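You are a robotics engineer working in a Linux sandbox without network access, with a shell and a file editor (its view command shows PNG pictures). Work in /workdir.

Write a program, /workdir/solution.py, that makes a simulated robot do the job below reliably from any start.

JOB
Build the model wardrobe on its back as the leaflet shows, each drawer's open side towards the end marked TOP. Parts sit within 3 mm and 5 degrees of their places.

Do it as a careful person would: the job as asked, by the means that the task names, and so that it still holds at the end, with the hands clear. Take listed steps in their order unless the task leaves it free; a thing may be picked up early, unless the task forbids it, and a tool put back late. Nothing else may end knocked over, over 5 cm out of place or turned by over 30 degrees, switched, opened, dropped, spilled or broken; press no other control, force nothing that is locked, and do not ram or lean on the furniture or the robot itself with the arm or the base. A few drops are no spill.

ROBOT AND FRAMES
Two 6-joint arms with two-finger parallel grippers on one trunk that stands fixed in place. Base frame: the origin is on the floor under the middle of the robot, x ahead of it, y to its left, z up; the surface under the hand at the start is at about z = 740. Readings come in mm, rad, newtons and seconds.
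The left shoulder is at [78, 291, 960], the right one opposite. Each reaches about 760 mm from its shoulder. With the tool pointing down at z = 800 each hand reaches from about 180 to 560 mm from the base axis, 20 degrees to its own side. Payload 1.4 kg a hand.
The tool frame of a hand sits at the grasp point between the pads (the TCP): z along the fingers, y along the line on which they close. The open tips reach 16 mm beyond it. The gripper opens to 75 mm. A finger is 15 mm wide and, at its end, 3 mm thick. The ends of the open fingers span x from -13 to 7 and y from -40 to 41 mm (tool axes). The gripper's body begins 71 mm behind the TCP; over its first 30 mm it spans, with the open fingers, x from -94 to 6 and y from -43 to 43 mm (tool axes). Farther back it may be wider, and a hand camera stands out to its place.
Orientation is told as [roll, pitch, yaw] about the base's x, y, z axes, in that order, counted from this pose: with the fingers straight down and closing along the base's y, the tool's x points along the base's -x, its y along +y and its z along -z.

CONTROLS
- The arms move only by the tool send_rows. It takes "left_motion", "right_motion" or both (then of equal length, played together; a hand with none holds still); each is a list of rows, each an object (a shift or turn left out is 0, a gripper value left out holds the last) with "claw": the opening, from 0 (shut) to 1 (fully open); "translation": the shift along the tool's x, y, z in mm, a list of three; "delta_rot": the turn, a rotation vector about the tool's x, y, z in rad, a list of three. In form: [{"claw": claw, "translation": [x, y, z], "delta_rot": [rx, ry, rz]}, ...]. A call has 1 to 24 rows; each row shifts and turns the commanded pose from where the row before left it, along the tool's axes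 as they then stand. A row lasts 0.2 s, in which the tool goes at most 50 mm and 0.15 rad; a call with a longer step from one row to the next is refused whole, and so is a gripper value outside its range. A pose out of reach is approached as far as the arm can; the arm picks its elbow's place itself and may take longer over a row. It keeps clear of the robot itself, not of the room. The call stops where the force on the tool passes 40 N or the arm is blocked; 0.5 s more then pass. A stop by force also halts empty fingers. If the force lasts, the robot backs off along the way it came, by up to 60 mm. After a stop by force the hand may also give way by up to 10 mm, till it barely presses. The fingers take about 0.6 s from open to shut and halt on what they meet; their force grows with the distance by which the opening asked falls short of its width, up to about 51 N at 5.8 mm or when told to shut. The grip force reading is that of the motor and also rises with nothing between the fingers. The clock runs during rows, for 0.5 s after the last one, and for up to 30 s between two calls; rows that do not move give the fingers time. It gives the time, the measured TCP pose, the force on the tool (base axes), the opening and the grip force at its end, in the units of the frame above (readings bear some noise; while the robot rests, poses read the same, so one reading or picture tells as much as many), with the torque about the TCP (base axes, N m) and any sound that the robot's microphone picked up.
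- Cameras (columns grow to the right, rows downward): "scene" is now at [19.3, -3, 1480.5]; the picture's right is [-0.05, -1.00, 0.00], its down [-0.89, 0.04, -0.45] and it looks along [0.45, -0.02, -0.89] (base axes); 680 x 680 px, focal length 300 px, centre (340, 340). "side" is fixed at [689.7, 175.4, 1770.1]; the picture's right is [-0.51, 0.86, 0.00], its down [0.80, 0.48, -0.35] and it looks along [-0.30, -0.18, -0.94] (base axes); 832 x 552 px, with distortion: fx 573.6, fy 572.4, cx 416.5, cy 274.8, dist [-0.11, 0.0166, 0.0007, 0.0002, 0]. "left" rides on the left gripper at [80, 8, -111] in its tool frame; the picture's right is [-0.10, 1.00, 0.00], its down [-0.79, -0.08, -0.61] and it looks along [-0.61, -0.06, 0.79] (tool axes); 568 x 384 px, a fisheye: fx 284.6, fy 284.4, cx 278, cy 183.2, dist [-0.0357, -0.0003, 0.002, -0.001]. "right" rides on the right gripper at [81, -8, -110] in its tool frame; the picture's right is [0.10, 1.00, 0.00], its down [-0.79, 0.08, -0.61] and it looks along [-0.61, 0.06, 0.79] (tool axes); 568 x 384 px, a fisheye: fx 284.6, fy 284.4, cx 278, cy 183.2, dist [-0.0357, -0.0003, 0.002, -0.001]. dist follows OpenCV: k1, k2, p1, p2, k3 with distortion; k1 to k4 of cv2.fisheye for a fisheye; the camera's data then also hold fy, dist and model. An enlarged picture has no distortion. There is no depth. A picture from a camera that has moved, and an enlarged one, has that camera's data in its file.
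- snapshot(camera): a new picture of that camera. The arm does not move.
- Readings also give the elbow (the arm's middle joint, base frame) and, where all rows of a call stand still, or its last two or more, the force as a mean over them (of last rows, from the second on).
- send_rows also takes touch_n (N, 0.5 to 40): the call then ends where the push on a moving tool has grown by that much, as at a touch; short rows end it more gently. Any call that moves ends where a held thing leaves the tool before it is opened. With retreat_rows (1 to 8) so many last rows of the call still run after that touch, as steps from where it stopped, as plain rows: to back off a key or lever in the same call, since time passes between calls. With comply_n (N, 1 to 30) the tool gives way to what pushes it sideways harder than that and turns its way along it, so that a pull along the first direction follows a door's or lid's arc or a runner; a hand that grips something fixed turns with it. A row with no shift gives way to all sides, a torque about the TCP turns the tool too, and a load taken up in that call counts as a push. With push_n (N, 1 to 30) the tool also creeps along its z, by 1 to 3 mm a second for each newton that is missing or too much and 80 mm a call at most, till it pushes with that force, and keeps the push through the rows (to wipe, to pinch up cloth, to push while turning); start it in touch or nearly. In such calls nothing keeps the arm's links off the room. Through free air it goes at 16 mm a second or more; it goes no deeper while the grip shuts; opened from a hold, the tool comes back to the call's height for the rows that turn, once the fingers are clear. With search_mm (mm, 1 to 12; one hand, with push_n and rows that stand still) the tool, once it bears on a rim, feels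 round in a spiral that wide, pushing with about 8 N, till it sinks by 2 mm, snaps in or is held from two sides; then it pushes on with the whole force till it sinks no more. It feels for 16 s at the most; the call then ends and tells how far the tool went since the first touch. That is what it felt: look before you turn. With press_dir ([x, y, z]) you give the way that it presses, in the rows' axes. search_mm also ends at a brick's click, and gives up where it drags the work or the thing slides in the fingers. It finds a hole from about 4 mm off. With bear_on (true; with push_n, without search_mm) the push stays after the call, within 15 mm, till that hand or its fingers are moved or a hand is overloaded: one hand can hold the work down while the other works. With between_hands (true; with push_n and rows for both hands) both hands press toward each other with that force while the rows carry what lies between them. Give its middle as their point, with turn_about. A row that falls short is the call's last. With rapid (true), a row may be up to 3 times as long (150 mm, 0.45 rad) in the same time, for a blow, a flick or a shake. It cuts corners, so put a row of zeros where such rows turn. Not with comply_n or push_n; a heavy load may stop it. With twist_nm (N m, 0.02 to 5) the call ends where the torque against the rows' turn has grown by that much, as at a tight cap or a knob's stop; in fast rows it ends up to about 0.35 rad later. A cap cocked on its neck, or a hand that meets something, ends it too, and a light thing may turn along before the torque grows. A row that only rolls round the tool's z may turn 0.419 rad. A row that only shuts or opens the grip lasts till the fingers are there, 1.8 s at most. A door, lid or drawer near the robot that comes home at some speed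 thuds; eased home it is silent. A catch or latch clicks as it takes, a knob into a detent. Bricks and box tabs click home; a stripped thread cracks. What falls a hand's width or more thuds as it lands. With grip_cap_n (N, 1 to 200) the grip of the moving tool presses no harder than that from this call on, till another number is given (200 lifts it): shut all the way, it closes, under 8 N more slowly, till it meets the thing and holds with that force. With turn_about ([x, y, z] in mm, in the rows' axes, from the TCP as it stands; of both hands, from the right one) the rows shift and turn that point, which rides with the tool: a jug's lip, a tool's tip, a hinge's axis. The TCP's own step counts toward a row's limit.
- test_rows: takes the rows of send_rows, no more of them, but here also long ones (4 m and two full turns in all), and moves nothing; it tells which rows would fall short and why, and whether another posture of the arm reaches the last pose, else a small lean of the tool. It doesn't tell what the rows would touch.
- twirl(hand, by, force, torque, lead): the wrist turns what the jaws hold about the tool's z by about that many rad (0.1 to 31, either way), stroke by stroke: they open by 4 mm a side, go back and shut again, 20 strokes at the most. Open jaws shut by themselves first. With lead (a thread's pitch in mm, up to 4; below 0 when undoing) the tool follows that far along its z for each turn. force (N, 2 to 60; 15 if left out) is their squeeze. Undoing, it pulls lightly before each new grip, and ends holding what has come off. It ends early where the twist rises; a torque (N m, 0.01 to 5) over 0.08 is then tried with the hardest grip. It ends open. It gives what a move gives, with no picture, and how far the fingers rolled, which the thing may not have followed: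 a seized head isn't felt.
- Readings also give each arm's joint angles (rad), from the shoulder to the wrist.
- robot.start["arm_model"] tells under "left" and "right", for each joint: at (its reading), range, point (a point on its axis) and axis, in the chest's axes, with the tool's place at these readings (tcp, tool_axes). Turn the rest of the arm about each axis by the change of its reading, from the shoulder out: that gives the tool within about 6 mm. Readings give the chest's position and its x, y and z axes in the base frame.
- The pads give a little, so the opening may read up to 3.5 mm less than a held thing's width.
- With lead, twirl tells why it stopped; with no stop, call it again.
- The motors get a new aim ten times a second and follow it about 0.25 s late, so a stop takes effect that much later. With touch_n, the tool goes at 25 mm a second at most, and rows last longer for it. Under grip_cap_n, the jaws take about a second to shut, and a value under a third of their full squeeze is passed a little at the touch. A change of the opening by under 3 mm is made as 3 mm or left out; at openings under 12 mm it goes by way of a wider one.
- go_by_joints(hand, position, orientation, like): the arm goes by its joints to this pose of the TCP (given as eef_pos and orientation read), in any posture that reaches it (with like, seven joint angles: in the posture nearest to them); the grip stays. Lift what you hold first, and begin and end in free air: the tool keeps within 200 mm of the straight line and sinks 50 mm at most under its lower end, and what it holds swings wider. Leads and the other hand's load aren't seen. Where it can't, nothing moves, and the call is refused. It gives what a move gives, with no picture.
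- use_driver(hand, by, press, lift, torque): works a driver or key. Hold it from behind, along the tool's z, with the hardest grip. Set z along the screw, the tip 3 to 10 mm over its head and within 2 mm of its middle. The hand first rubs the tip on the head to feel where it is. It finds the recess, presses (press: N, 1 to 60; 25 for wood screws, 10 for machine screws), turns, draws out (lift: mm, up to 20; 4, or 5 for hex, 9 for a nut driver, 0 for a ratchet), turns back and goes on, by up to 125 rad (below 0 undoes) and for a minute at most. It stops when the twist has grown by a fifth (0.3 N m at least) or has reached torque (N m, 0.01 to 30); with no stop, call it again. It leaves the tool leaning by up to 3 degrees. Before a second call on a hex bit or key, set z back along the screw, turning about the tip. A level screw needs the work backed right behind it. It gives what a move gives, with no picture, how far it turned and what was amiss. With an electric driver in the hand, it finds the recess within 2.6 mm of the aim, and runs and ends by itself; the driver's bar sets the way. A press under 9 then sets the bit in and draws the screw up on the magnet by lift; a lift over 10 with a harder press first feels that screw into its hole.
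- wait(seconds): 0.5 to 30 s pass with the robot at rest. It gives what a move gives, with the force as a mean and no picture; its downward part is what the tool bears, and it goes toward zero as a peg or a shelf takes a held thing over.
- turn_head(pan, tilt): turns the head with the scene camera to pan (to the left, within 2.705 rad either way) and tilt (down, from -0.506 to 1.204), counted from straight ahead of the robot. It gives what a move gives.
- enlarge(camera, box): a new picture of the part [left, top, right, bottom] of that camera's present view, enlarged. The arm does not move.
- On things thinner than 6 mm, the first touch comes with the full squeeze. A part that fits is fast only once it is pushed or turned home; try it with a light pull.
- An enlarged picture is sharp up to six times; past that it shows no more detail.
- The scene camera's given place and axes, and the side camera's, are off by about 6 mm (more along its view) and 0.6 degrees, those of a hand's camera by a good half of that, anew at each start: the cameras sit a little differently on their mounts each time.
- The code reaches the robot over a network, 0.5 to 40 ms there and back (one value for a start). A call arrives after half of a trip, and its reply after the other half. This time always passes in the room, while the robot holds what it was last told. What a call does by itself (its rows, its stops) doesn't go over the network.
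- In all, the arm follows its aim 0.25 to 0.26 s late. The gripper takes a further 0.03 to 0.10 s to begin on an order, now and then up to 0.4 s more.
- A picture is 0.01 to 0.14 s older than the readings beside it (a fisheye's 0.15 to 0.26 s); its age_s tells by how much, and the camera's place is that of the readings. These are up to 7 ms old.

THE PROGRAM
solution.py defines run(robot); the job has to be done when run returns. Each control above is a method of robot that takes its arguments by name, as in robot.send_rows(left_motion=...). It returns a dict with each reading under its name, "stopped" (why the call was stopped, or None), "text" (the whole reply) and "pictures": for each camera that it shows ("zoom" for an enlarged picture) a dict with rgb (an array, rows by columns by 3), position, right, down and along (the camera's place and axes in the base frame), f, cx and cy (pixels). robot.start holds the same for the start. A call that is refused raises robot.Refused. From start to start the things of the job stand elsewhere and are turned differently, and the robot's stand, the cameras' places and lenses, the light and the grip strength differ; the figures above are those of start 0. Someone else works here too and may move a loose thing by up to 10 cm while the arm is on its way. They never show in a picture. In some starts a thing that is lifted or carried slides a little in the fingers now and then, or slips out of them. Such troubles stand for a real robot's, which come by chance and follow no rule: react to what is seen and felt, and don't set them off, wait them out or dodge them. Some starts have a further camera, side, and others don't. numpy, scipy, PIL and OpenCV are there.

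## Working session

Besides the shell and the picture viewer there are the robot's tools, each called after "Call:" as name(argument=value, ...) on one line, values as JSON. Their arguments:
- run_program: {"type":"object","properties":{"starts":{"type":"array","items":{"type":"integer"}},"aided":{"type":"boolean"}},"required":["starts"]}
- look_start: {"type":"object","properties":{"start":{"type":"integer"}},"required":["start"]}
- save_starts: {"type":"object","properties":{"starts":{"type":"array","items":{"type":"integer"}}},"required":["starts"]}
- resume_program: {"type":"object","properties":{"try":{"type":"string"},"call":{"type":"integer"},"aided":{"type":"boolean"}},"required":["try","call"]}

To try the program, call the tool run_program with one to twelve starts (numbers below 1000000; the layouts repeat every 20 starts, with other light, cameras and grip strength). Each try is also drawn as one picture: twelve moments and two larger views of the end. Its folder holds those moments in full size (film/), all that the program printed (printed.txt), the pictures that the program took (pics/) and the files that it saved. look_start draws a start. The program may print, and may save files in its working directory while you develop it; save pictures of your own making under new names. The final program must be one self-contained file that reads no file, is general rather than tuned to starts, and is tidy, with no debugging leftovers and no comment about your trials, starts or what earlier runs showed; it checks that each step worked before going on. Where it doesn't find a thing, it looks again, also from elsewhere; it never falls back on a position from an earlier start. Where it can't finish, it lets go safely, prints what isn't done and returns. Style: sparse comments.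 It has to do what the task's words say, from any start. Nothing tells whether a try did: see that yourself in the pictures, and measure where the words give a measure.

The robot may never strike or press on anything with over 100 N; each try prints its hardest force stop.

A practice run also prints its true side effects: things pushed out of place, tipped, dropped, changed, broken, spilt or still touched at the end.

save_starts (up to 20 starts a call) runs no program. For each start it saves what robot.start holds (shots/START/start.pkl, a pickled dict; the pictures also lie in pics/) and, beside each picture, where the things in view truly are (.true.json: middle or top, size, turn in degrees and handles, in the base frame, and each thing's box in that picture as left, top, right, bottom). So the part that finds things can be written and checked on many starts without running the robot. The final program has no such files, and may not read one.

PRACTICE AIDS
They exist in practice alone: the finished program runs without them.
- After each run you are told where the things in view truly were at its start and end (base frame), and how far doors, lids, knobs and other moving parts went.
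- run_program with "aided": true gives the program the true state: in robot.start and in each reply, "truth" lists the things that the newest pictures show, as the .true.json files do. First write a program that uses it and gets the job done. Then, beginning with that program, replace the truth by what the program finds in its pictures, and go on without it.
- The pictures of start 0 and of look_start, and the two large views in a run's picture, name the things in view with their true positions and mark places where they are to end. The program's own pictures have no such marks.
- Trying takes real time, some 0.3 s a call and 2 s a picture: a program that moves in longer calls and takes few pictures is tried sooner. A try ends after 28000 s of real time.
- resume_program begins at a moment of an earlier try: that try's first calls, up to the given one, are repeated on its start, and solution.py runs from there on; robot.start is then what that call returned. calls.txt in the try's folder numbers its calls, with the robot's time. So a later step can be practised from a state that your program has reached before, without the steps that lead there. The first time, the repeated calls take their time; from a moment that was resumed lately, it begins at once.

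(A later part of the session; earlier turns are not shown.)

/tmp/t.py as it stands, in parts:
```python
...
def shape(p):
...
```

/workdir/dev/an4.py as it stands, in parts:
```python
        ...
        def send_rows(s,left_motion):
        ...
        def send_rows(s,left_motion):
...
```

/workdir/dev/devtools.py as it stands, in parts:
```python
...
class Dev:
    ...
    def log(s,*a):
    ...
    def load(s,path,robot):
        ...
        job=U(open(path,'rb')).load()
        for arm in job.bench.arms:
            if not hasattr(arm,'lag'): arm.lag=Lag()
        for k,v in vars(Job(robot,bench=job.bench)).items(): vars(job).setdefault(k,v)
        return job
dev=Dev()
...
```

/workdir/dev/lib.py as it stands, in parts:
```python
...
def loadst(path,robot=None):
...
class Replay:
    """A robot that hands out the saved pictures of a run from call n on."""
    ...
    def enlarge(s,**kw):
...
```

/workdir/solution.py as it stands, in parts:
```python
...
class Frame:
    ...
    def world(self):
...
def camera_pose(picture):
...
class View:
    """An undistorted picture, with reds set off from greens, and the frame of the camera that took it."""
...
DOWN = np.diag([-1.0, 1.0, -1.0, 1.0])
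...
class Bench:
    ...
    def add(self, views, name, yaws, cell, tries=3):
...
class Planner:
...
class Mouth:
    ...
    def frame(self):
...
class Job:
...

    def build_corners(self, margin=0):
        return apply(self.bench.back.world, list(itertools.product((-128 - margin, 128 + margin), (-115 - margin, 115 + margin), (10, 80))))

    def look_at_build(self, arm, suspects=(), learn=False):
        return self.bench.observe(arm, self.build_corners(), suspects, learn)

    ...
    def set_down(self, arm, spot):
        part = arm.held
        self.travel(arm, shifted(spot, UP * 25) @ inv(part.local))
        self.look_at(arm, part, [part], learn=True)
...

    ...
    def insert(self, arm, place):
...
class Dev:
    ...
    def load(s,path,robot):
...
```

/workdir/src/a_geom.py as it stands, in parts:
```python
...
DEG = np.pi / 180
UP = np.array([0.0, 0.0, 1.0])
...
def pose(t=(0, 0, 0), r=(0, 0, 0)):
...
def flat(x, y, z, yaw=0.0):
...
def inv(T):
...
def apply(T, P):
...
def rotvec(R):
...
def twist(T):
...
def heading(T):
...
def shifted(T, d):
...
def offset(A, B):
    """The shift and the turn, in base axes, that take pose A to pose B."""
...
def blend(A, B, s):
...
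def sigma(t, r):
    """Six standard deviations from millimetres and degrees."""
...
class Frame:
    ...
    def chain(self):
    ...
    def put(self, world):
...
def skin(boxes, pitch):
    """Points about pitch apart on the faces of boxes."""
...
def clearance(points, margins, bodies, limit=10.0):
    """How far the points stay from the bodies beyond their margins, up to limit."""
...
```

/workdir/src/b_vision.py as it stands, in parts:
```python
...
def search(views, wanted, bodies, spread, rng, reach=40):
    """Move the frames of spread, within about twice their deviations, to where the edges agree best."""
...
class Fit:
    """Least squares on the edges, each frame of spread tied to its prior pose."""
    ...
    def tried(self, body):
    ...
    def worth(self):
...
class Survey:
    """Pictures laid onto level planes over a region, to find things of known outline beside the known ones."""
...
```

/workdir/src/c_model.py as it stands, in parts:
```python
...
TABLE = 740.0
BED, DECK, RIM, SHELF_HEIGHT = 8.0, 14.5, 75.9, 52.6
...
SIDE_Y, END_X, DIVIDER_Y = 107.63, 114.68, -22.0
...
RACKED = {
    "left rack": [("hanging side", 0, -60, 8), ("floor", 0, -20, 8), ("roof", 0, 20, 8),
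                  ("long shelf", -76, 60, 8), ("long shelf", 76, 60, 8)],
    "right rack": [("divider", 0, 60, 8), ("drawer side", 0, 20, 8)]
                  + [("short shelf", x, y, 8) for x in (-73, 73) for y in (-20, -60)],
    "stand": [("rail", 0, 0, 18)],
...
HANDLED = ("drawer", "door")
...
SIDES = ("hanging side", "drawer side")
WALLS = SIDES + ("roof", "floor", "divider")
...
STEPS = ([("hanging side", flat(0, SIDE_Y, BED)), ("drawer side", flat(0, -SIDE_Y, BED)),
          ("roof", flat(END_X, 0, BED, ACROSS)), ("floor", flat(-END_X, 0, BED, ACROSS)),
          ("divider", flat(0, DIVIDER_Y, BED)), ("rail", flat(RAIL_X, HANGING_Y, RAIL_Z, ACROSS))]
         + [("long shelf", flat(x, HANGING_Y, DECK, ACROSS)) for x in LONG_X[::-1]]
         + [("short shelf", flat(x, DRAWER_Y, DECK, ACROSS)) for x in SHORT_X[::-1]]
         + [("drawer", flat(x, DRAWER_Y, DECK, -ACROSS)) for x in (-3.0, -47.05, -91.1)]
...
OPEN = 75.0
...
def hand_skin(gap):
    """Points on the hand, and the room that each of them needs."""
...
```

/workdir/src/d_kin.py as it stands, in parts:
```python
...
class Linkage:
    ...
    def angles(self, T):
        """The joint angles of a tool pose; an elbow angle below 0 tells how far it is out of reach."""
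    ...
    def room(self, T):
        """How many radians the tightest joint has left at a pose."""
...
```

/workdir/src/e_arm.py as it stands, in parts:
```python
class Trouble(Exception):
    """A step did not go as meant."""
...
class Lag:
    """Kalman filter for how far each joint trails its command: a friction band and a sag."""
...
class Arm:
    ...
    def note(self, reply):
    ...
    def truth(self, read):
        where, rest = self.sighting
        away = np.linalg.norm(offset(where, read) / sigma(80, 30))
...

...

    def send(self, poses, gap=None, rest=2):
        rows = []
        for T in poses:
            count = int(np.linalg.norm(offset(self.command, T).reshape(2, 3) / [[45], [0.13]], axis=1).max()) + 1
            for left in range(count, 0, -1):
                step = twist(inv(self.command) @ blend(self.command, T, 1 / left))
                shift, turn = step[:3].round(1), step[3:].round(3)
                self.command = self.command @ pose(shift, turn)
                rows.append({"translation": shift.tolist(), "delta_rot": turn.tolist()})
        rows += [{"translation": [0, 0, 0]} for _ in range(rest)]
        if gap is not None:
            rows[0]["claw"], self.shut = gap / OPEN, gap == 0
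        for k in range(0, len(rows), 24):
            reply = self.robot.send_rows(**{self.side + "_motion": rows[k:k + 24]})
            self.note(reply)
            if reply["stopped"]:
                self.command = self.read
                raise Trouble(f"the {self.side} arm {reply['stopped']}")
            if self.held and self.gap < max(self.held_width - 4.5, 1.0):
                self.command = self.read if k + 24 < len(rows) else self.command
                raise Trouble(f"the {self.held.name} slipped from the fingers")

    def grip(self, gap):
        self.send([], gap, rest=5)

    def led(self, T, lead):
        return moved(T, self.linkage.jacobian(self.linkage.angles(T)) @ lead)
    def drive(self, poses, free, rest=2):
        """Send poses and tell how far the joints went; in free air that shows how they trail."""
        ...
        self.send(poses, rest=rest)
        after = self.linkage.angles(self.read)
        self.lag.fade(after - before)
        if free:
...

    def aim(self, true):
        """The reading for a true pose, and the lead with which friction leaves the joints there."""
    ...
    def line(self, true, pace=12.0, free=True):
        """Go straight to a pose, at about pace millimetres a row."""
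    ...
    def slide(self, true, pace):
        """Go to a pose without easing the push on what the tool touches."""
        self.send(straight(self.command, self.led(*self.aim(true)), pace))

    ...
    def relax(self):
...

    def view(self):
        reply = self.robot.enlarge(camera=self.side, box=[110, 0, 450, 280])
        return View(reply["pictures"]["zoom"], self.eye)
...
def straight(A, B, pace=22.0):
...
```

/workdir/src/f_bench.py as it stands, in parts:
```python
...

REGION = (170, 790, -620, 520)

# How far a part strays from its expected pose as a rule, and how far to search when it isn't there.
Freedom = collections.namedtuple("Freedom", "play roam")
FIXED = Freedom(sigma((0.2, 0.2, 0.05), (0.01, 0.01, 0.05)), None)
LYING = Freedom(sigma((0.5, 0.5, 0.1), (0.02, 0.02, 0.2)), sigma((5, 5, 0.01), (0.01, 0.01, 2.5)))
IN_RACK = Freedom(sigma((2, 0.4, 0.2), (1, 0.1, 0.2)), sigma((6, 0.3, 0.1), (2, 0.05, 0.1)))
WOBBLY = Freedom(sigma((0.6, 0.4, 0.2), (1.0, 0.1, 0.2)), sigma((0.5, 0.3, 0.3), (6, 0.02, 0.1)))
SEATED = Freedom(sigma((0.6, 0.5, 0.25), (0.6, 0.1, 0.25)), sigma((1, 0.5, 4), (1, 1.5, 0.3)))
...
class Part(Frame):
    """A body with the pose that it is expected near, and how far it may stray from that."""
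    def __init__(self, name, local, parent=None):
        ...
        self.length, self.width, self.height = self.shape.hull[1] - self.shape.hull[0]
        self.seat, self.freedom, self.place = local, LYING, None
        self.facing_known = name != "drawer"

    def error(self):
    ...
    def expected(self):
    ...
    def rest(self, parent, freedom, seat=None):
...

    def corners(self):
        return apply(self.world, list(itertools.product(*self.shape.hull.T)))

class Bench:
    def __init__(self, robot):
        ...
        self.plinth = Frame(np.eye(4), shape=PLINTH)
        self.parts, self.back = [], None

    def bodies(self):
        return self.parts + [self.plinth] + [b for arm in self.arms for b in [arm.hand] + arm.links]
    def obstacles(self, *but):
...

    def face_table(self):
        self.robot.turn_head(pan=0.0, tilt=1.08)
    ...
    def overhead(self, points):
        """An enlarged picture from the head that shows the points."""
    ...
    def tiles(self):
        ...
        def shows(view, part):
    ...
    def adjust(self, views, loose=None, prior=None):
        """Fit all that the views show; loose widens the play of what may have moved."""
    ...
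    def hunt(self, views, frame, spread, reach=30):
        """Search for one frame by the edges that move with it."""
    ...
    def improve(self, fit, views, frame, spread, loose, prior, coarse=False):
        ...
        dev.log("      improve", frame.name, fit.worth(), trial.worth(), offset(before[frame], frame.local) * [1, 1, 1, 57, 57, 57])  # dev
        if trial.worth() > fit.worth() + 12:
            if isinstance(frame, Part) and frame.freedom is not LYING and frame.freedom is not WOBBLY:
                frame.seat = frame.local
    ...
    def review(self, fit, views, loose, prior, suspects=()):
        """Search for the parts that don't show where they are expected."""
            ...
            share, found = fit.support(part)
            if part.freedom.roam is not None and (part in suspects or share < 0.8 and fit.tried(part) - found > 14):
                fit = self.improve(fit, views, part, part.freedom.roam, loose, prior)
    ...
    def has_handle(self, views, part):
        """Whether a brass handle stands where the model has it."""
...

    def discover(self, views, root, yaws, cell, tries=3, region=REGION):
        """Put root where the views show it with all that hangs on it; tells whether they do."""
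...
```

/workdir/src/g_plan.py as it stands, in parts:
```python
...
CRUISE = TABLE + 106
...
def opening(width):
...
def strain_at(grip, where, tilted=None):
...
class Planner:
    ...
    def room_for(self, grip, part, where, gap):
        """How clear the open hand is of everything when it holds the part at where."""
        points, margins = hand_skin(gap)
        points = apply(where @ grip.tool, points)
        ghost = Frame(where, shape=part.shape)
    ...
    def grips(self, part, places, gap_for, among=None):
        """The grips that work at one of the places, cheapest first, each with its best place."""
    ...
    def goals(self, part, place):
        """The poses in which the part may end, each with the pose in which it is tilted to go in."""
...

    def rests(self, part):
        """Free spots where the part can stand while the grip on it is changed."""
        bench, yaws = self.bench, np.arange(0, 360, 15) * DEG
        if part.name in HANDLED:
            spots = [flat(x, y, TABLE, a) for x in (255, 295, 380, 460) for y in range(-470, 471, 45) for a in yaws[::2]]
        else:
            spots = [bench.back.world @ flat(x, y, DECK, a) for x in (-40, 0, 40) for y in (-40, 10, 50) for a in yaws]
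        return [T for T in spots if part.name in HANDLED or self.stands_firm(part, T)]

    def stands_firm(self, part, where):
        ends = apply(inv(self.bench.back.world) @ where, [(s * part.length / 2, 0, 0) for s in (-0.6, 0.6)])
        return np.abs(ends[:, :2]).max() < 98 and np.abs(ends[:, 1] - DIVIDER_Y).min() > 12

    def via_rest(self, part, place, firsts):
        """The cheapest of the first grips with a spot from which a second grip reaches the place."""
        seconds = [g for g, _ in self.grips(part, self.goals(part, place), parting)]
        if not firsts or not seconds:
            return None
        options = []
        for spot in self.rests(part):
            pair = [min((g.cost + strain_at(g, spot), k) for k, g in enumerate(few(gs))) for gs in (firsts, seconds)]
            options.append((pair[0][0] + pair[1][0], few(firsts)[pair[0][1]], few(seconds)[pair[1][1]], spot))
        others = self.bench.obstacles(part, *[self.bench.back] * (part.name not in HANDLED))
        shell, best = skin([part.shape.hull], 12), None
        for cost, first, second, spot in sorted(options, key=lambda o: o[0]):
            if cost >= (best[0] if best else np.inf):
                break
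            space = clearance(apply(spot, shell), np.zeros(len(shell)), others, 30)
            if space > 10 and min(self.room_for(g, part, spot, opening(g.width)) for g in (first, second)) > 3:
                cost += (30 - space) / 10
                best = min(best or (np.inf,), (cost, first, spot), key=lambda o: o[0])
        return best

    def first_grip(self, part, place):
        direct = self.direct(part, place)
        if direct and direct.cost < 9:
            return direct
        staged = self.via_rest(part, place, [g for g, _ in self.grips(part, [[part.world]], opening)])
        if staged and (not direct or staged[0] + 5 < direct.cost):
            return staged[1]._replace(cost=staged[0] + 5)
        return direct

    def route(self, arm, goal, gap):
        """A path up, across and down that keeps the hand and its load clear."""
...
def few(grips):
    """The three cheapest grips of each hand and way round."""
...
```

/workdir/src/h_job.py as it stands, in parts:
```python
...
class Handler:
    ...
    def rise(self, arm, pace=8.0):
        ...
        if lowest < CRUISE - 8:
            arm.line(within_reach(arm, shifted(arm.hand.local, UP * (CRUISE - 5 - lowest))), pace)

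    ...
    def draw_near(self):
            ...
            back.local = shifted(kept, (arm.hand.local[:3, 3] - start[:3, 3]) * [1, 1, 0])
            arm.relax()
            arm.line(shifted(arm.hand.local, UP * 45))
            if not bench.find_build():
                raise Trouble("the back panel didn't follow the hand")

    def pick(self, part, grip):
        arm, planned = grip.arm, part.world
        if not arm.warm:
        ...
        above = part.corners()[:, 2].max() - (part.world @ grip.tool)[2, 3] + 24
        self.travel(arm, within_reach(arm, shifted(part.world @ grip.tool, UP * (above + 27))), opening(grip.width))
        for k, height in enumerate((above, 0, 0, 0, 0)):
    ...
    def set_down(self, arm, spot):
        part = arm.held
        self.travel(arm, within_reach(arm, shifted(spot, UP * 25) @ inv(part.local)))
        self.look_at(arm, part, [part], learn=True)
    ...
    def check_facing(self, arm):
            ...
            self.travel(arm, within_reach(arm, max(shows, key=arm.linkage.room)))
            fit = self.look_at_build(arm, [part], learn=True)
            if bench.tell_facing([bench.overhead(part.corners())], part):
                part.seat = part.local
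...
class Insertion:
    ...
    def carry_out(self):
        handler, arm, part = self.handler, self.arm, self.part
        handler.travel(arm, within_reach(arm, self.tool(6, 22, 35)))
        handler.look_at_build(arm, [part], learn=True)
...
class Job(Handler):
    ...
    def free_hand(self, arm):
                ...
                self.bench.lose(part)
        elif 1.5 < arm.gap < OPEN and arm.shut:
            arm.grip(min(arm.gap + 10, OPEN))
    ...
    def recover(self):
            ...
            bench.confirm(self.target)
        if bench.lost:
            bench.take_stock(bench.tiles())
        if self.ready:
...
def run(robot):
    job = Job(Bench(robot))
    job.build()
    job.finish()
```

```bash
cd /workdir; python3 - <<'E'
p='/workdir/src/e_arm.py'; s=open(p).read()
a=s.index("    def send(self"); b=s.index("    def grip(self")
s=s[:a]+'''    def send(self, poses, gap=None, rest=2):
        rows, commands = [], [self.command]
        for T in poses:
            count = int(np.linalg.norm(offset(commands[-1], T).reshape(2, 3) / [[45], [0.13]], axis=1).max()) + 1
            for left in range(count, 0, -1):
                step = twist(inv(commands[-1]) @ blend(commands[-1], T, 1 / left))
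                shift, turn = step[:3].round(1), step[3:].round(3)
                commands.append(commands[-1] @ pose(shift, turn))
                rows.append({"translation": shift.tolist(), "delta_rot": turn.tolist()})
        rows += [{"translation": [0, 0, 0]} for _ in range(rest)]
        if gap is not None:
            rows[0]["claw"], self.shut = gap / OPEN, gap == 0
        for k in range(0, len(rows), 24):
            try:
                reply = self.robot.send_rows(**{self.side + "_motion": rows[k:k + 24]})
            except self.robot.Refused as refusal:
                raise Trouble(f"the {self.side} arm's move was refused: {refusal}") from refusal
            self.note(reply)
            self.command = self.read if reply["stopped"] else commands[:k + 25][-1]
            if reply["stopped"]:
                raise Trouble(f"the {self.side} arm {reply['stopped']}")

    def grasps(self):
        return self.gap > max(self.held_width - 4.5, 1.0)

'''+s[b:]
s=s.replace('''        after = self.linkage.angles(self.read)
        self.lag.fade''','''        if self.held and not self.grasps():
            raise Trouble(f"the {self.held.name} slipped from the fingers")
        after = self.linkage.angles(self.read)
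        self.lag.fade''')
s=s.replace("        self.send(straight(self.command, self.led(*self.aim(true)), pace))","        self.drive(straight(self.command, self.led(*self.aim(true)), pace), False)")
s=s.replace('''    def view(self):
        reply = self.robot.enlarge(camera=self.side, box=[110, 0, 450, 280])''','''    def view(self, wide=False):
        reply = self.robot.enlarge(camera=self.side, box=[70, 0, 490, 330] if wide else [110, 0, 450, 280])''')
s=s.replace('''        where, rest = self.sighting''','''        where, rest = self.sighting''')
s+='''

def within_reach(arm, T):
    """The pose, drawn toward the shoulder if it is too far out."""
    inward = (arm.linkage.base - T[:3, 3]) * [1, 1, 0]
    nearer = (shifted(T, inward * s) for s in np.linspace(0, 0.4, 17))
    return next((S for S in nearer if arm.linkage.room(S) > 0.08), T)
'''
open(p,'w').write(s)

p='/workdir/src/h_job.py'; s=open(p).read()
s=s.replace("arm.line(within_reach(arm, shifted(arm.hand.local, UP * (CRUISE - 5 - lowest))), pace)","arm.line(shifted(arm.hand.local, UP * (CRUISE - 5 - lowest)), pace)")
s=s.replace("self.travel(arm, within_reach(arm, shifted(part.world @ grip.tool, UP * (above + 27))), opening(grip.width))","self.travel(arm, shifted(part.world @ grip.tool, UP * (above + 27)), opening(grip.width))")
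s=s.replace("self.travel(arm, within_reach(arm, shifted(spot, UP * 25) @ inv(part.local)))","self.travel(arm, shifted(spot, UP * 25) @ inv(part.local))")
s=s.replace("handler.travel(arm, within_reach(arm, self.tool(6, 22, 35)))","handler.travel(arm, self.tool(6, 22, 35))")
a=s.index("        arm.relax()\n        if arm.held:\n            part, arm.held"); b=s.index("        elif 1.5 < arm.gap")
s=s[:a]+'''        arm.relax()
        if part := arm.held:
            arm.grip(0)
            if not arm.grasps():
                arm.held = None
                self.bench.lose(part)
'''+s[b:]
s=s.replace('''        if bench.lost:
''','''        if bench.missing:
''')
s=s.replace("            fit = self.look_at_build(arm, [part], learn=True)\n            if bench.tell","            self.look_at_build(arm, [part], learn=True)\n            if bench.tell")
open(p,'w').write(s)

p='/workdir/src/g_plan.py'; s=open(p).read()
a=s.index("    def rests(self"); b=s.index("    def first_grip(self")
s=s[:a]+'''    def rests(self, part):
        """Sets of spots where the part might stand while the grip on it is changed: the back panel, then the table."""
        back, yaws = self.bench.back.world, np.arange(0, 360, 15) * DEG
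        if part.name in WALLS:
            spots = [flat(x, y, DECK, a) for x in (-40, 0, 40) for y in (-40, 10, 50) for a in yaws]
            feet = [apply(T, [(s * part.length / 2, 0, 0) for s in (-0.6, 0.6)]) for T in spots]
            yield [back @ T for T, ends in zip(spots, feet)
                   if np.abs(ends[:, :2]).max() < 98 and np.abs(ends[:, 1] - DIVIDER_Y).min() > 12]
        spots = [flat(x, y, TABLE, a) for x in (255, 295, 380, 460) for y in range(-470, 471, 45) for a in yaws[::2]]
        yield [T for T in spots if np.abs(apply(T, part.shape.hull)[:, 0] - 380).max() < 175]

    def via_rest(self, part, place, firsts):
        """The cheapest of the first grips with a spot from which a second grip reaches the place."""
        seconds = firsts if place is None else [g for g, _ in self.grips(part, self.goals(part, place), parting)]
        firsts, seconds, shell, best = few(firsts), few(seconds), skin([part.shape.hull], 12), None
        if not firsts or not seconds:
            return None
        for spots in self.rests(part):
            options = []
            for spot in spots:
                pair = [min((g.cost + strain_at(g, spot), k) for k, g in enumerate(gs)) for gs in (firsts, seconds)]
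                options.append((pair[0][0] + pair[1][0], firsts[pair[0][1]], seconds[pair[1][1]], spot))
            for cost, first, second, spot in sorted(options, key=lambda o: o[0]):
                if cost >= (best[0] if best else np.inf):
                    break
                others = self.bench.obstacles(part, *[self.bench.back] * int(spot[2, 3] > TABLE + 5))
                space = clearance(apply(spot, shell), np.zeros(len(shell)), others, 30)
                if space > 10 and min(self.room_for(g, part, spot, opening(g.width)) for g in (first, second)) > 3:
                    cost += (30 - space) / 10
                    best = min(best or (np.inf,), (cost, first, spot), key=lambda o: o[0])
            if best:
                return best

    def resting_spot(self, part, place, grip):
        plan = self.via_rest(part, place, [grip]) or self.via_rest(part, None, [grip])
        if not plan:
            raise Trouble(f"there is no room to set the {part.name} down")
        return plan[2]

'''+s[b:]
s=s.replace("def route(self, arm, goal, gap):","def route(self, arm, goal):").replace("points, margins = hand_skin(gap)\n        if part:","points, margins = hand_skin(round(arm.gap))\n        if part:")
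open(p,'w').write(s)

p='/workdir/src/f_bench.py'; s=open(p).read()
s=s.replace('''        self.seat, self.freedom, self.place = local, LYING, None
        self.facing_known = name != "drawer"
''','''        self.seat, self.freedom, self.home = local, IN_RACK if parent else LYING, (parent, local)
        self.place, self.step, self.facing_seen = None, None, False
        self.load = [Part(kind, flat(*at), self) for kind, *at in RACKED.get(name, [])]
''')
s=s.replace('''    def corners(self):
        return apply(self.world''','''    def settle_in(self, back, place):
        self.rest(back, WOBBLY if self.name in SIDES else SEATED, place)
        self.place = place

    def seated(self):
        middle, error = (0, 0, self.height / 2), inv(self.place) @ self.local
        turn = rotvec(error) * [self.name != "rail", 1, 1]
        return np.linalg.norm(apply(error, middle) - middle) < 2.4 and np.linalg.norm(turn) < 3 * DEG

    def corners(self):
        return apply(self.world''')
s=s.replace('''        self.parts, self.back = [], None
''','''        self.parts, self.back = [], None
        self.missing = [Part(name, flat(0, 0, TABLE)) for name in KIT]
''')
s=s.replace('''    def face_table(self):''','''    def build_corners(self, margin=0):
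        spans = (-128 - margin, 128 + margin), (-115 - margin, 115 + margin), (10, 80)
        return apply(self.back.world, list(itertools.product(*spans)))

    def face_table(self):''')
s=s.replace('''        if trial.worth() > fit.worth() + 12:
''','''        sunk = isinstance(frame, Part) and frame.place is not None and frame.error()[2] < -1.5
        if trial.worth() > fit.worth() + 12 and not sunk:
''')
s=s.replace('''            if part.freedom.roam is not None and (part in suspects or share < 0.8 and fit.tried(part) - found > 14):''','''            doubtful = share < (0.6 if part.freedom is SEATED else 0.8) and fit.tried(part) - found > 14
            if part.freedom.roam is not None and (part in suspects or doubtful):''')
a=s.index("    def discover(self"); 
s=s[:a]+'''    def shows(self, fit, views, part, share, whole=False):
        support, found = fit.support(None if whole else part)
        return support > share and found > 20 and (part.name not in HANDLED or self.has_handle(views, part))

    def discover(self, views, root):
        """Put root where the views show it, at its present height and tilt, with all that hangs on it."""
        yaws, cell, tries = SEARCHES.get(root.name, ((-np.pi, np.pi), 2, 4))
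        group = [p for p in self.parts if root in p.chain()]
        others = [b for b in self.bodies() if b not in group]
        kept, best = root.local, None
        tall = root.name.endswith("rack")
        for T in Survey(views, REGION, others, cell).spot(root, group[tall:], tries, yaws):
            root.local = T
            spread = {root: sigma((3, 3, 0.3 if self.back else 4), (0.3, 0.3, 1.5))}
            search(views, group, self.bodies(), spread, self.rng, 14)
            fit = Fit(views, group, self.bodies(), spread)
            if self.shows(fit, views, root, best[0] if best else 0.55 if root.name in KIT else 0.8, True):
                best = fit.support()[0], root.local
        root.local = best[1] if best else kept
        dev.log("discover", root.name, best and best[0], root.local[:3, 3], heading(root.local) / DEG)  # dev
        return best is not None

    def is_near(self, views, part, spread):
        """Whether the views show the part about where it is put."""
        self.hunt(views, part, spread, 45)
        if part.freedom is not LYING and part.freedom is not WOBBLY:
            part.seat = part.local
        fit = self.adjust(views, {part: spread})
        dev.log("near?", part.name, fit.support(part), part.local[:3, 3])  # dev
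        return self.shows(fit, views, part, 0.78)

    def find(self, views, part):
        """Look for a thing in its place in the build, in its rack, and standing on the table or the back panel."""
        if part.step is not None:
            part.settle_in(self.back, STEPS[part.step][1])
            if self.is_near(views, part, part.freedom.roam):
                return True
        if part.home[0]:
            part.rest(part.home[0], IN_RACK, part.home[1])
            if self.is_near(views, part, IN_RACK.roam * [3, 1, 1, 1, 1, 1]):
                return True
        for height in (0, DECK)[:1 + (part.step is not None)]:
            part.rest(None, LYING, flat(0, 0, TABLE + height))
            if self.discover(views, part):
                return True
        return False

    def lose(self, part):
        self.parts.remove(part)
        self.missing.append(part)
        part.facing_seen = False

    def confirm(self, part):
        """Count a loose part as lost unless the head sees it where it should be."""
        views = [self.overhead(part.corners())]
        if not self.shows(self.review(self.adjust(views), views, {}, {}, [part]), views, part, 0.7):
            self.lose(part)

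    def take_stock(self, views):
        """Look in the views for every thing that is missing."""
        for part in list(self.missing):
            self.parts += [part] + part.load
            if not self.find(views, part):
                del self.parts[-1 - len(part.load):]
                continue
            self.missing.remove(part)
            if part.name == "back":
                self.back = part
                roots = {p: sigma((20, 20, 0.01), (0.002, 0.002, 5)) for p in self.parts if p.parent is None}
                self.adjust(views, roots | {self.eye: sigma(6, 0.6)})
            if part.name == "drawer" and part.place is None:
                self.tell_facing(views, part)
        self.adjust(views)
        for part in self.parts:
            if part.name in RACKED:
                part.rest(None, FIXED, part.expected())

    def find_build(self):
        """Bring the back panel's pose up to date; tells whether the head sees it."""
        views = [self.overhead(self.build_corners(25))]
        for spread in (1, 3, 10):
            self.hunt(views, self.back, sigma((spread, spread, 0.01), (0.01, 0.01, spread / 3)), 45)
            fit = self.adjust(views, {self.back: sigma((10, 10, 0.05), (0.02, 0.02, 3))})
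            if fit.support(self.back)[0] > 0.75:
                return True
        return self.discover(self.tiles(), self.back)

    def check_build(self):
        """Bring the built parts up to date from the head's view, and return those that are there."""
        views = [self.overhead(self.build_corners())]
        placed = [p for p in self.parts if p.place is not None]
        fit = self.review(self.adjust(views), views, {}, {}, [p for p in placed if p.name in SIDES])
        dev.shown(fit, views[0])  # dev
        dev.log("built", *["%.2f/%d" % fit.support(p) for p in placed])  # dev
        for part in placed:
            if fit.support(part)[0] < 0.35 and fit.tried(part) > 30:
                dev.log("GONE", part.name)  # dev
                self.lose(part)
        return [p for p in placed if p in self.parts]

    def tell_facing(self, views, drawer):
        """Settle which side of a drawer is open; tells whether one of its sides showed well enough for that."""
        start, counts = drawer.local, []
        for turn in (0, np.pi):
            drawer.local = start @ flat(0, 0, 0, turn)
            fit = Fit(views, [drawer], self.bodies(), {drawer: sigma(0.3, 0.3)})
            counts.append((fit.tried(drawer), fit.support(drawer)[1], turn))
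        shut, shown = sorted(counts)
        more = shown[0] - shut[0]
        share = (shown[1] - shut[1]) / max(more, 1)
        dev.log("facing", more, share, shown[2])  # dev
        drawer.local = start @ flat(0, 0, 0, (shown if share > 0.4 else shut)[2])
        return more >= 20 and not 0.3 < share < 0.55
'''
s=s.replace('''REGION = (170, 790, -620, 520)
''','''REGION = (170, 790, -620, 520)
KIT = ["left rack", "right rack", "back", "stand"] + ["door"] * 2 + ["drawer"] * 3
# For each kind of thing: the turns to try, the grid's pitch and how many candidates to check.
SEARCHES = {"left rack": ((-0.4, 0.4), 4, 3), "right rack": ((-0.4, 0.4), 4, 3), "back": ((-np.pi, np.pi), 3, 3),
            "stand": ((-0.5, 0.5), 2, 3), "door": ((-np.pi, np.pi), 3, 8), "drawer": ((0, np.pi), 2, 6)}
''')
open(p,'w').write(s)

p='/workdir/dev/devtools.py'; s=open(p).read()
s=s.replace('''        for arm in job.bench.arms:
            if not hasattr(arm,'lag'): arm.lag=Lag()
        for k,v in vars(Job(robot,bench=job.bench)).items(): vars(job).setdefault(k,v)
''','')
s=s.replace("job.build()\n","job.build(); job.finish()\n")
open(p,'w').write(s)
E
python3 -m pyflakes --version 2>&1 | head -1; dev/build.sh dev/devtools.py; cat dev/det1.py | head -40; ls shots | tr '\n' ' '; ls shots/0
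```

```text
python3.13: No module named pyflakes
2095 solution.py
exec(open('/workdir/dev/lib.py').read())
rng=np.random.default_rng(0)
def mk(n,T,parent=None): return Frame(T,parent,SHAPES[n],n)
for s in map(int,sys.argv[1:]):
    pics=[loadpic(f) for f in sorted(glob.glob(f'runs/010_start{s}/pics/*zoom.png'))]
    cam=Frame(camera_pose(pics[0])); views=[View(p,cam) for p in pics]; T0=cam.local.copy()
    O=flat(0,0,740); known=[Frame(np.eye(4),None,Shape([box(-100,151,-470,470,700,895)],drawn=False))]
    lr=mk('left rack',O); L=[mk(n,flat(x,y,8),lr) for n,x,y in(('hanging side',0,-60),('floor',0,-20),('roof',0,20),('long shelf',-76,60),('long shelf',76,60))]
    rr=mk('right rack',O); R=[mk(n,flat(x,y,8),rr) for n,x,y in[('divider',0,60),('drawer side',0,20)]+[('short shelf',x,y) for x in(-73,73) for y in(-20,-60)]]
    st=mk('stand',O); rail=mk('rail',flat(0,0,18),st); back=mk('back',O); pi=np.pi
    for root,bs,n,cell,yaws in((lr,L,2,4,(-.4,.4)),(rr,R,2,4,(-.4,.4)),(back,[],3,3,(-pi,pi)),(st,[rail],4,2,(-.5,.5)),(mk('door',O),[],6,3,(-pi,pi)),(mk('drawer',O),[],7,2,(0,pi))):
        t=time.time(); S=Survey(views,(170,790,-620,520),known,cell); c=S.spot(root,bs if 'rack' in root.name else [root]+bs,n,yaws); t1=time.time()-t; out=[]
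        for T in c:
            root.local=T; sp={root:sigma((3,3,4 if len(known)<14 else .3),(.3,.3,1.5))}
            search(views,[root]+bs,[root]+bs+known,sp,rng,14); f=Fit(views,[root]+bs,[root]+bs+known,sp)
            out.append((f.support(),root.local))
        print(s,root.name,'%.1f %.1f'%(t1,time.time()-t-t1),*['(%.0f %.0f %.0f %.0f: %.2f %d)'%(*T[:3,3],heading(T)/DEG,*u) for u,T in out])
        root.local=max(out,key=lambda o:o[0][0])[1]; known+=[root]+bs
        if root is back:
            roots=[lr,rr,back]; f=Fit(views,known,known,{cam:sigma(6,.6)}|{r:sigma((20,20,.01),(.002,.002,5)) for r in roots},{r:flat(*r.local[:2,3],740,heading(r.local)) for r in roots})
            print('cam',offset(T0,cam.local)*[1,1,1,57,57,57],f.support(),[r.local[:3,3] for r in roots])
0 1 10 11 12 13 14 15 16 17 18 19 2 3 4 5 6 7 8 9 pics
start.pkl
```

```bash
cd /workdir; cat > dev/names.py <<'E'
import ast,builtins,sys,symtable,re
src=open(sys.argv[1] if len(sys.argv)>1 else '/workdir/solution.py').read()
top=symtable.symtable(src,'s','exec'); G={s.get_name() for s in top.get_symbols() if s.is_assigned() or s.is_imported() or s.is_namespace()}
used=set()
def walk(t):
    for s in t.get_symbols():
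        if s.is_global() and s.is_referenced():
            used.add(s.get_name())
            if s.get_name() not in G and not hasattr(builtins,s.get_name()): print('undefined',s.get_name(),'in',t.get_name())
        if t.get_type()=='function' and s.is_local() and not s.is_referenced() and not s.get_name().startswith('_') and not s.is_parameter() and not any(s.get_name() in [x.get_name() for x in c.get_symbols()] or c.get_children() for c in t.get_children()): print('unused local',s.get_name(),'in',t.get_name())
    for c in t.get_children(): walk(c)
walk(top); print('unused globals',sorted(G-used))
tree=ast.parse(src); defs={n.name for n in ast.walk(tree) if isinstance(n,ast.FunctionDef)}
sets={n.attr for n in ast.walk(tree) if isinstance(n,ast.Attribute) and isinstance(n.ctx,ast.Store)}
gets={n.attr for n in ast.walk(tree) if isinstance(n,ast.Attribute) and isinstance(n.ctx,ast.Load)}
own={n.attr for n in ast.walk(tree) if isinstance(n,ast.Attribute) and isinstance(n.ctx,ast.Load) and re.fullmatch(r'(\w+\.)*(self|arm|bench|part|planner|handler|fit|wall|side|job|p|a)',ast.unparse(n.value))}
cls={t.id for n in ast.walk(tree) if isinstance(n,ast.ClassDef) for b in n.body if isinstance(b,ast.Assign) for t in b.targets}
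print('unknown attrs',sorted(own-defs-sets-cls)); print('unused methods',sorted(defs-gets-used-{'__init__'})); print('unread attrs',sorted(sets-gets))
E
python3 dev/names.py; cat > /tmp/t.py <<'E'
import sys; sys.path.insert(0,'/workdir/dev')
from lib import *
import lib
dev.log=print
R='runs/013_start0'; rp=Replay(R,0); rp.start=pickle.load(open('shots/0/start.pkl','rb'))
b=Bench(rp); old=loadst(R+'/ck0086.pkl').bench
for a in b.arms: a.hand.local=flat(250,520 if a.side=='left' else -560,1000)@DOWN; a.links=[]
views=[]
for k in range(6):
    pic=rp.enlarge()['pictures']['zoom']; b.head.local=camera_pose(pic); views.append(View(pic,b.eye))
t=time.time(); b.take_stock(views); print(time.time()-t,[p.name for p in b.missing])
import resource; print(resource.getrusage(0).ru_maxrss/1e3)
P=Planner(b); b.back.local=flat(355,-15,740,0.05)
for name,place in STEPS[-3:]:
    for p in b.parts:
        if p.name==name:
            t=time.time(); g=P.first_grip(p,place); print(name,p.world[:2,3],g and (g.arm.side,g.cost),time.time()-t)
print(resource.getrusage(0).ru_maxrss/1e3)
E
OMP_NUM_THREADS=1 timeout 500 python3 /tmp/t.py
```

```text
unused local corners in carve
unused local i in carve
unused local level in template
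unused local lying in spot
unused local tool in jacobian
unused local lead in line
unused local first in follow
unused local last in follow
unused local ys in tiles
unused local top in has_handle
unused local y in has_handle
unused local length in holds
unused local width in holds
unused local tip in holds
unused local back in goals
unused local dip in goals
unused local back in rests
unused local yaws in rests
unused local x in check_facing
unused local skew in check_facing
unused local levers in weights
unused local done in open_steps
unused local place in fetch
unused globals ['DRAWER_Y']
unknown attrs []
unused methods ['__getattr__', 'beside', 'call', 'deviation', 'late', 'persistent_id', 'persistent_load', 'point']
unread attrs ['last', 'n']
discover left rack 0.9502824858757062 [422.84 204.19 743.57] 0.09963606948847233
discover right rack 0.9610499576629975 [ 423.57 -246.11  745.4 ] 0.10260973368187434
discover back 0.985897435897436 [391.22  -9.95 743.43] 0.5858664479099212
discover stand 0.8040201005025126 [417.05 417.67 739.34] 0.06155646271969251
discover door 0.9133858267716536 [423.86 348.38 739.56] -6.187228489951248
discover door 0.9565217391304348 [221.46 290.22 739.67] 89.88493435395756
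discover drawer 0.9371980676328503 [ 611.32 -302.16  739.13] 137.20906742953815
facing 81.0 1.0246913580246915 3.141592653589793
discover drawer 0.9279279279279279 [ 370.77 -441.47  739.59] 172.81441483764573
facing 15.0 1.7333333333333334 0
discover drawer 0.8888888888888888 [ 536.44 -401.46  739.69] 132.72739229426188
facing 22.0 1.0909090909090908 3.141592653589793
29.33677315711975 []
265.656
drawer [ 609.67 -300.86] ('right', np.float64(18.08894641952803)) 1.6106092929840088
drawer [ 370.09 -440.3 ] ('right', 0.5102040816326531) 0.025644540786743164
drawer [ 535.89 -400.82] ('right', np.float64(7.688787897755029)) 1.7998478412628174
door [423.88 348.73] ('left', np.float64(6.564346852180753)) 0.9159607887268066
door [221.33 289.93] None 0.9765021800994873
door [423.88 348.73] ('left', 0.0) 0.017460107803344727
door [221.33 289.93] ('left', np.float64(10.224072987305464)) 0.7987668514251709
265.656
```

```bash
cd /workdir; ls; ls dev dev/src 2>/dev/null; cat dev/cfg.json; wc -l dev/src/* solution.py; ls runs | tail -20
```

```text
dev
pics
runs
shots
solution.py
src
start0
dev:
an1.py
an2.py
an3.py
an4.py
armdraw.py
base0.py
build.sh
carve.py
cfg.json
det1.py
devtools.py
exp1.py
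exp2.py
exp3.py
exp4.py
exp5.py
geo1.py
geo2.py
geo3.py
kin0.py
lag1.py
lag2.py
lag3.py
lag4.py
lib.py
mont.py
names.py
planes.py
rect.py
stack.py
tips.py
{"upto":17}
  2095 solution.py
  2095 total
013_start0
013_start1
013_start2
014_start2wc: 'dev/src/*': No such file or directory
```

```bash
cd /workdir; wc -l src/*; cat dev/build.sh; cat dev/devtools.py
```

```text
  239 src/a_geom.py
  291 src/b_vision.py
  117 src/c_model.py
   72 src/d_kin.py
  239 src/e_arm.py
  327 src/f_bench.py
  198 src/g_plan.py
  537 src/h_job.py
 2020 total
#!/bin/bash
# usage: build.sh [extra files]
cd /workdir; cat src/*.py "$@" > solution.py; python3 -c "import ast;ast.parse(open('/workdir/solution.py').read())" && wc -l solution.py


import os, pickle, time
np.set_printoptions(suppress=True, precision=2, linewidth=220, legacy="1.25")
class Dev:
    def __init__(s): s.f=None; s.n=0; s.t0=time.time(); s.calls=0; s.save=True; s.zooms=0; s.miss=np.zeros(6); s.opts={}
    def log(s,*a):
        if s.f is None: s.f=open('log.txt','a',buffering=1)
        print('%4d %4.0f %3.0f'%(s.calls,time.time()-s.t0,time.process_time()),*[round(float(x),2) if isinstance(x,(float,np.floating)) else np.round(x,2) if isinstance(x,tuple) else x for x in a],file=s.f)
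    def draw(s,view,fit):
        im=view.picture['rgb'][:,:,::-1].copy()
        for p in fit.probes:
            if p.view is view:
                shift=p.linearise([])[0]; miss,worth=p.match(shift,1.0)
                for uv,m,w in zip(p.uv+shift[:,None]*p.normal,miss,worth):
                    cv2.circle(im,tuple(np.round(uv*16).astype(int)),14,(0,255,0) if abs(m)<1 and w>0.1 else (0,0,255),-1,cv2.LINE_AA,4)
        return cv2.resize(im,(im.shape[1]*680//im.shape[0],680))
    def before(s,bench,arm,points,suspects,learn):
        s.held=arm.held.local if arm.held else None
        if s.save: s.dump((bench,arm,points,suspects,learn,s.zooms),'st%04d.pkl'%(s.calls+2),True)
    def moved(s,arm,target):
        s.miss=offset(target,arm.read)*[1,1,1,57.3,57.3,57.3]
    def observed(s,bench,arm,fit,top,own,guess):
        d=offset(guess,arm.hand.local)*[1,1,1,57.3,57.3,57.3]
        s.log('   obs top %.2f/%d own %.2f/%d'%(*fit.support(view=top),*fit.support(view=own)),'held %.2f/%d'%fit.support(arm.held) if arm.held else '','dh',d.round(1),(twist(inv(s.held)@arm.held.local)*[1,1,1,57.3,57.3,57.3]).round(1) if arm.held else '','motor',s.miss.round(1))
        if s.save: cv2.imwrite('o%04d.jpg'%s.calls,np.hstack([s.draw(top,fit),s.draw(own,fit)]),[cv2.IMWRITE_JPEG_QUALITY,80])
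    def shown(s,fit,view):
        if s.save: cv2.imwrite('i%04d.jpg'%s.calls,s.draw(view,fit),[cv2.IMWRITE_JPEG_QUALITY,80])
    def dump(s,what,path,light=False):
        class P(pickle.Pickler):
            def persistent_id(_,o):
                if isinstance(o,Counted): return 'robot'
                if light and isinstance(o,View): return 'robot'
                if isinstance(o,Freedom):
                    for k,v in globals().items():
                        if o is v and k.isupper(): return k
                if isinstance(o,Shape):
                    for k,v in SHAPES.items():
                        if v is o: return 'S'+k
                if isinstance(o,type) and globals().get(o.__name__) is o and o.__module__==Dev.__module__: return o.__name__
        with open(path,'wb') as f: P(f).dump(what)
    def checkpoint(s,job,tag):
        s.dump(job,'ck%04d.pkl'%s.calls); s.log('CHECKPOINT',tag)
    def load(s,path,robot):
        class U(pickle.Unpickler):
            def persistent_load(_,k): return robot if k=='robot' else globals()[k] if k in globals() else SHAPES[k[1:]]
        job=U(open(path,'rb')).load()
        return job
dev=Dev()
class Counted:
    def __init__(s,robot): s._r=robot; s.start=robot.start; s.Refused=robot.Refused
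    def __getattr__(s,k):
        f=getattr(s._r,k)
        def call(**kw):
            dev.calls+=1; dev.zooms+=k=='enlarge'; r=f(**kw); s.last=r
            if r.get('stopped'): dev.log('STOPPED',r['stopped'])
            snd=[l for l in r.get('text','').split('\n') if 'sound' in l.lower() or 'hear' in l.lower()]
            if snd: dev.log('SOUND',snd)
            return r
        return call
_run=run
def run(robot):
    import traceback,json
    import resource,signal
    def late(*a): print('WATCHDOG'); dev.log('WATCHDOG',''.join(traceback.format_stack()[-6:])); os._exit(0)
    signal.signal(signal.SIGALRM,late); signal.alarm(json.load(open('/workdir/dev/cfg.json')).get('limit',3000))
    resource.setrlimit(resource.RLIMIT_DATA,(int(1.0e9),)*2)
    robot=Counted(robot); cfg=json.load(open('/workdir/dev/cfg.json')); dev.opts=cfg
    try:
        if cfg.get('resume') and robot.start['time']>1:
            dev.calls=int(cfg['resume'][-8:-4]); job=dev.load(cfg['resume'],robot); job.build(); job.finish()
        else: _run(robot)
    except BaseException as e:
        dev.log(traceback.format_exc()); print('CRASH',repr(e)[:300])
    dev.log('END rss',resource.getrusage(0).ru_maxrss//1000)
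```

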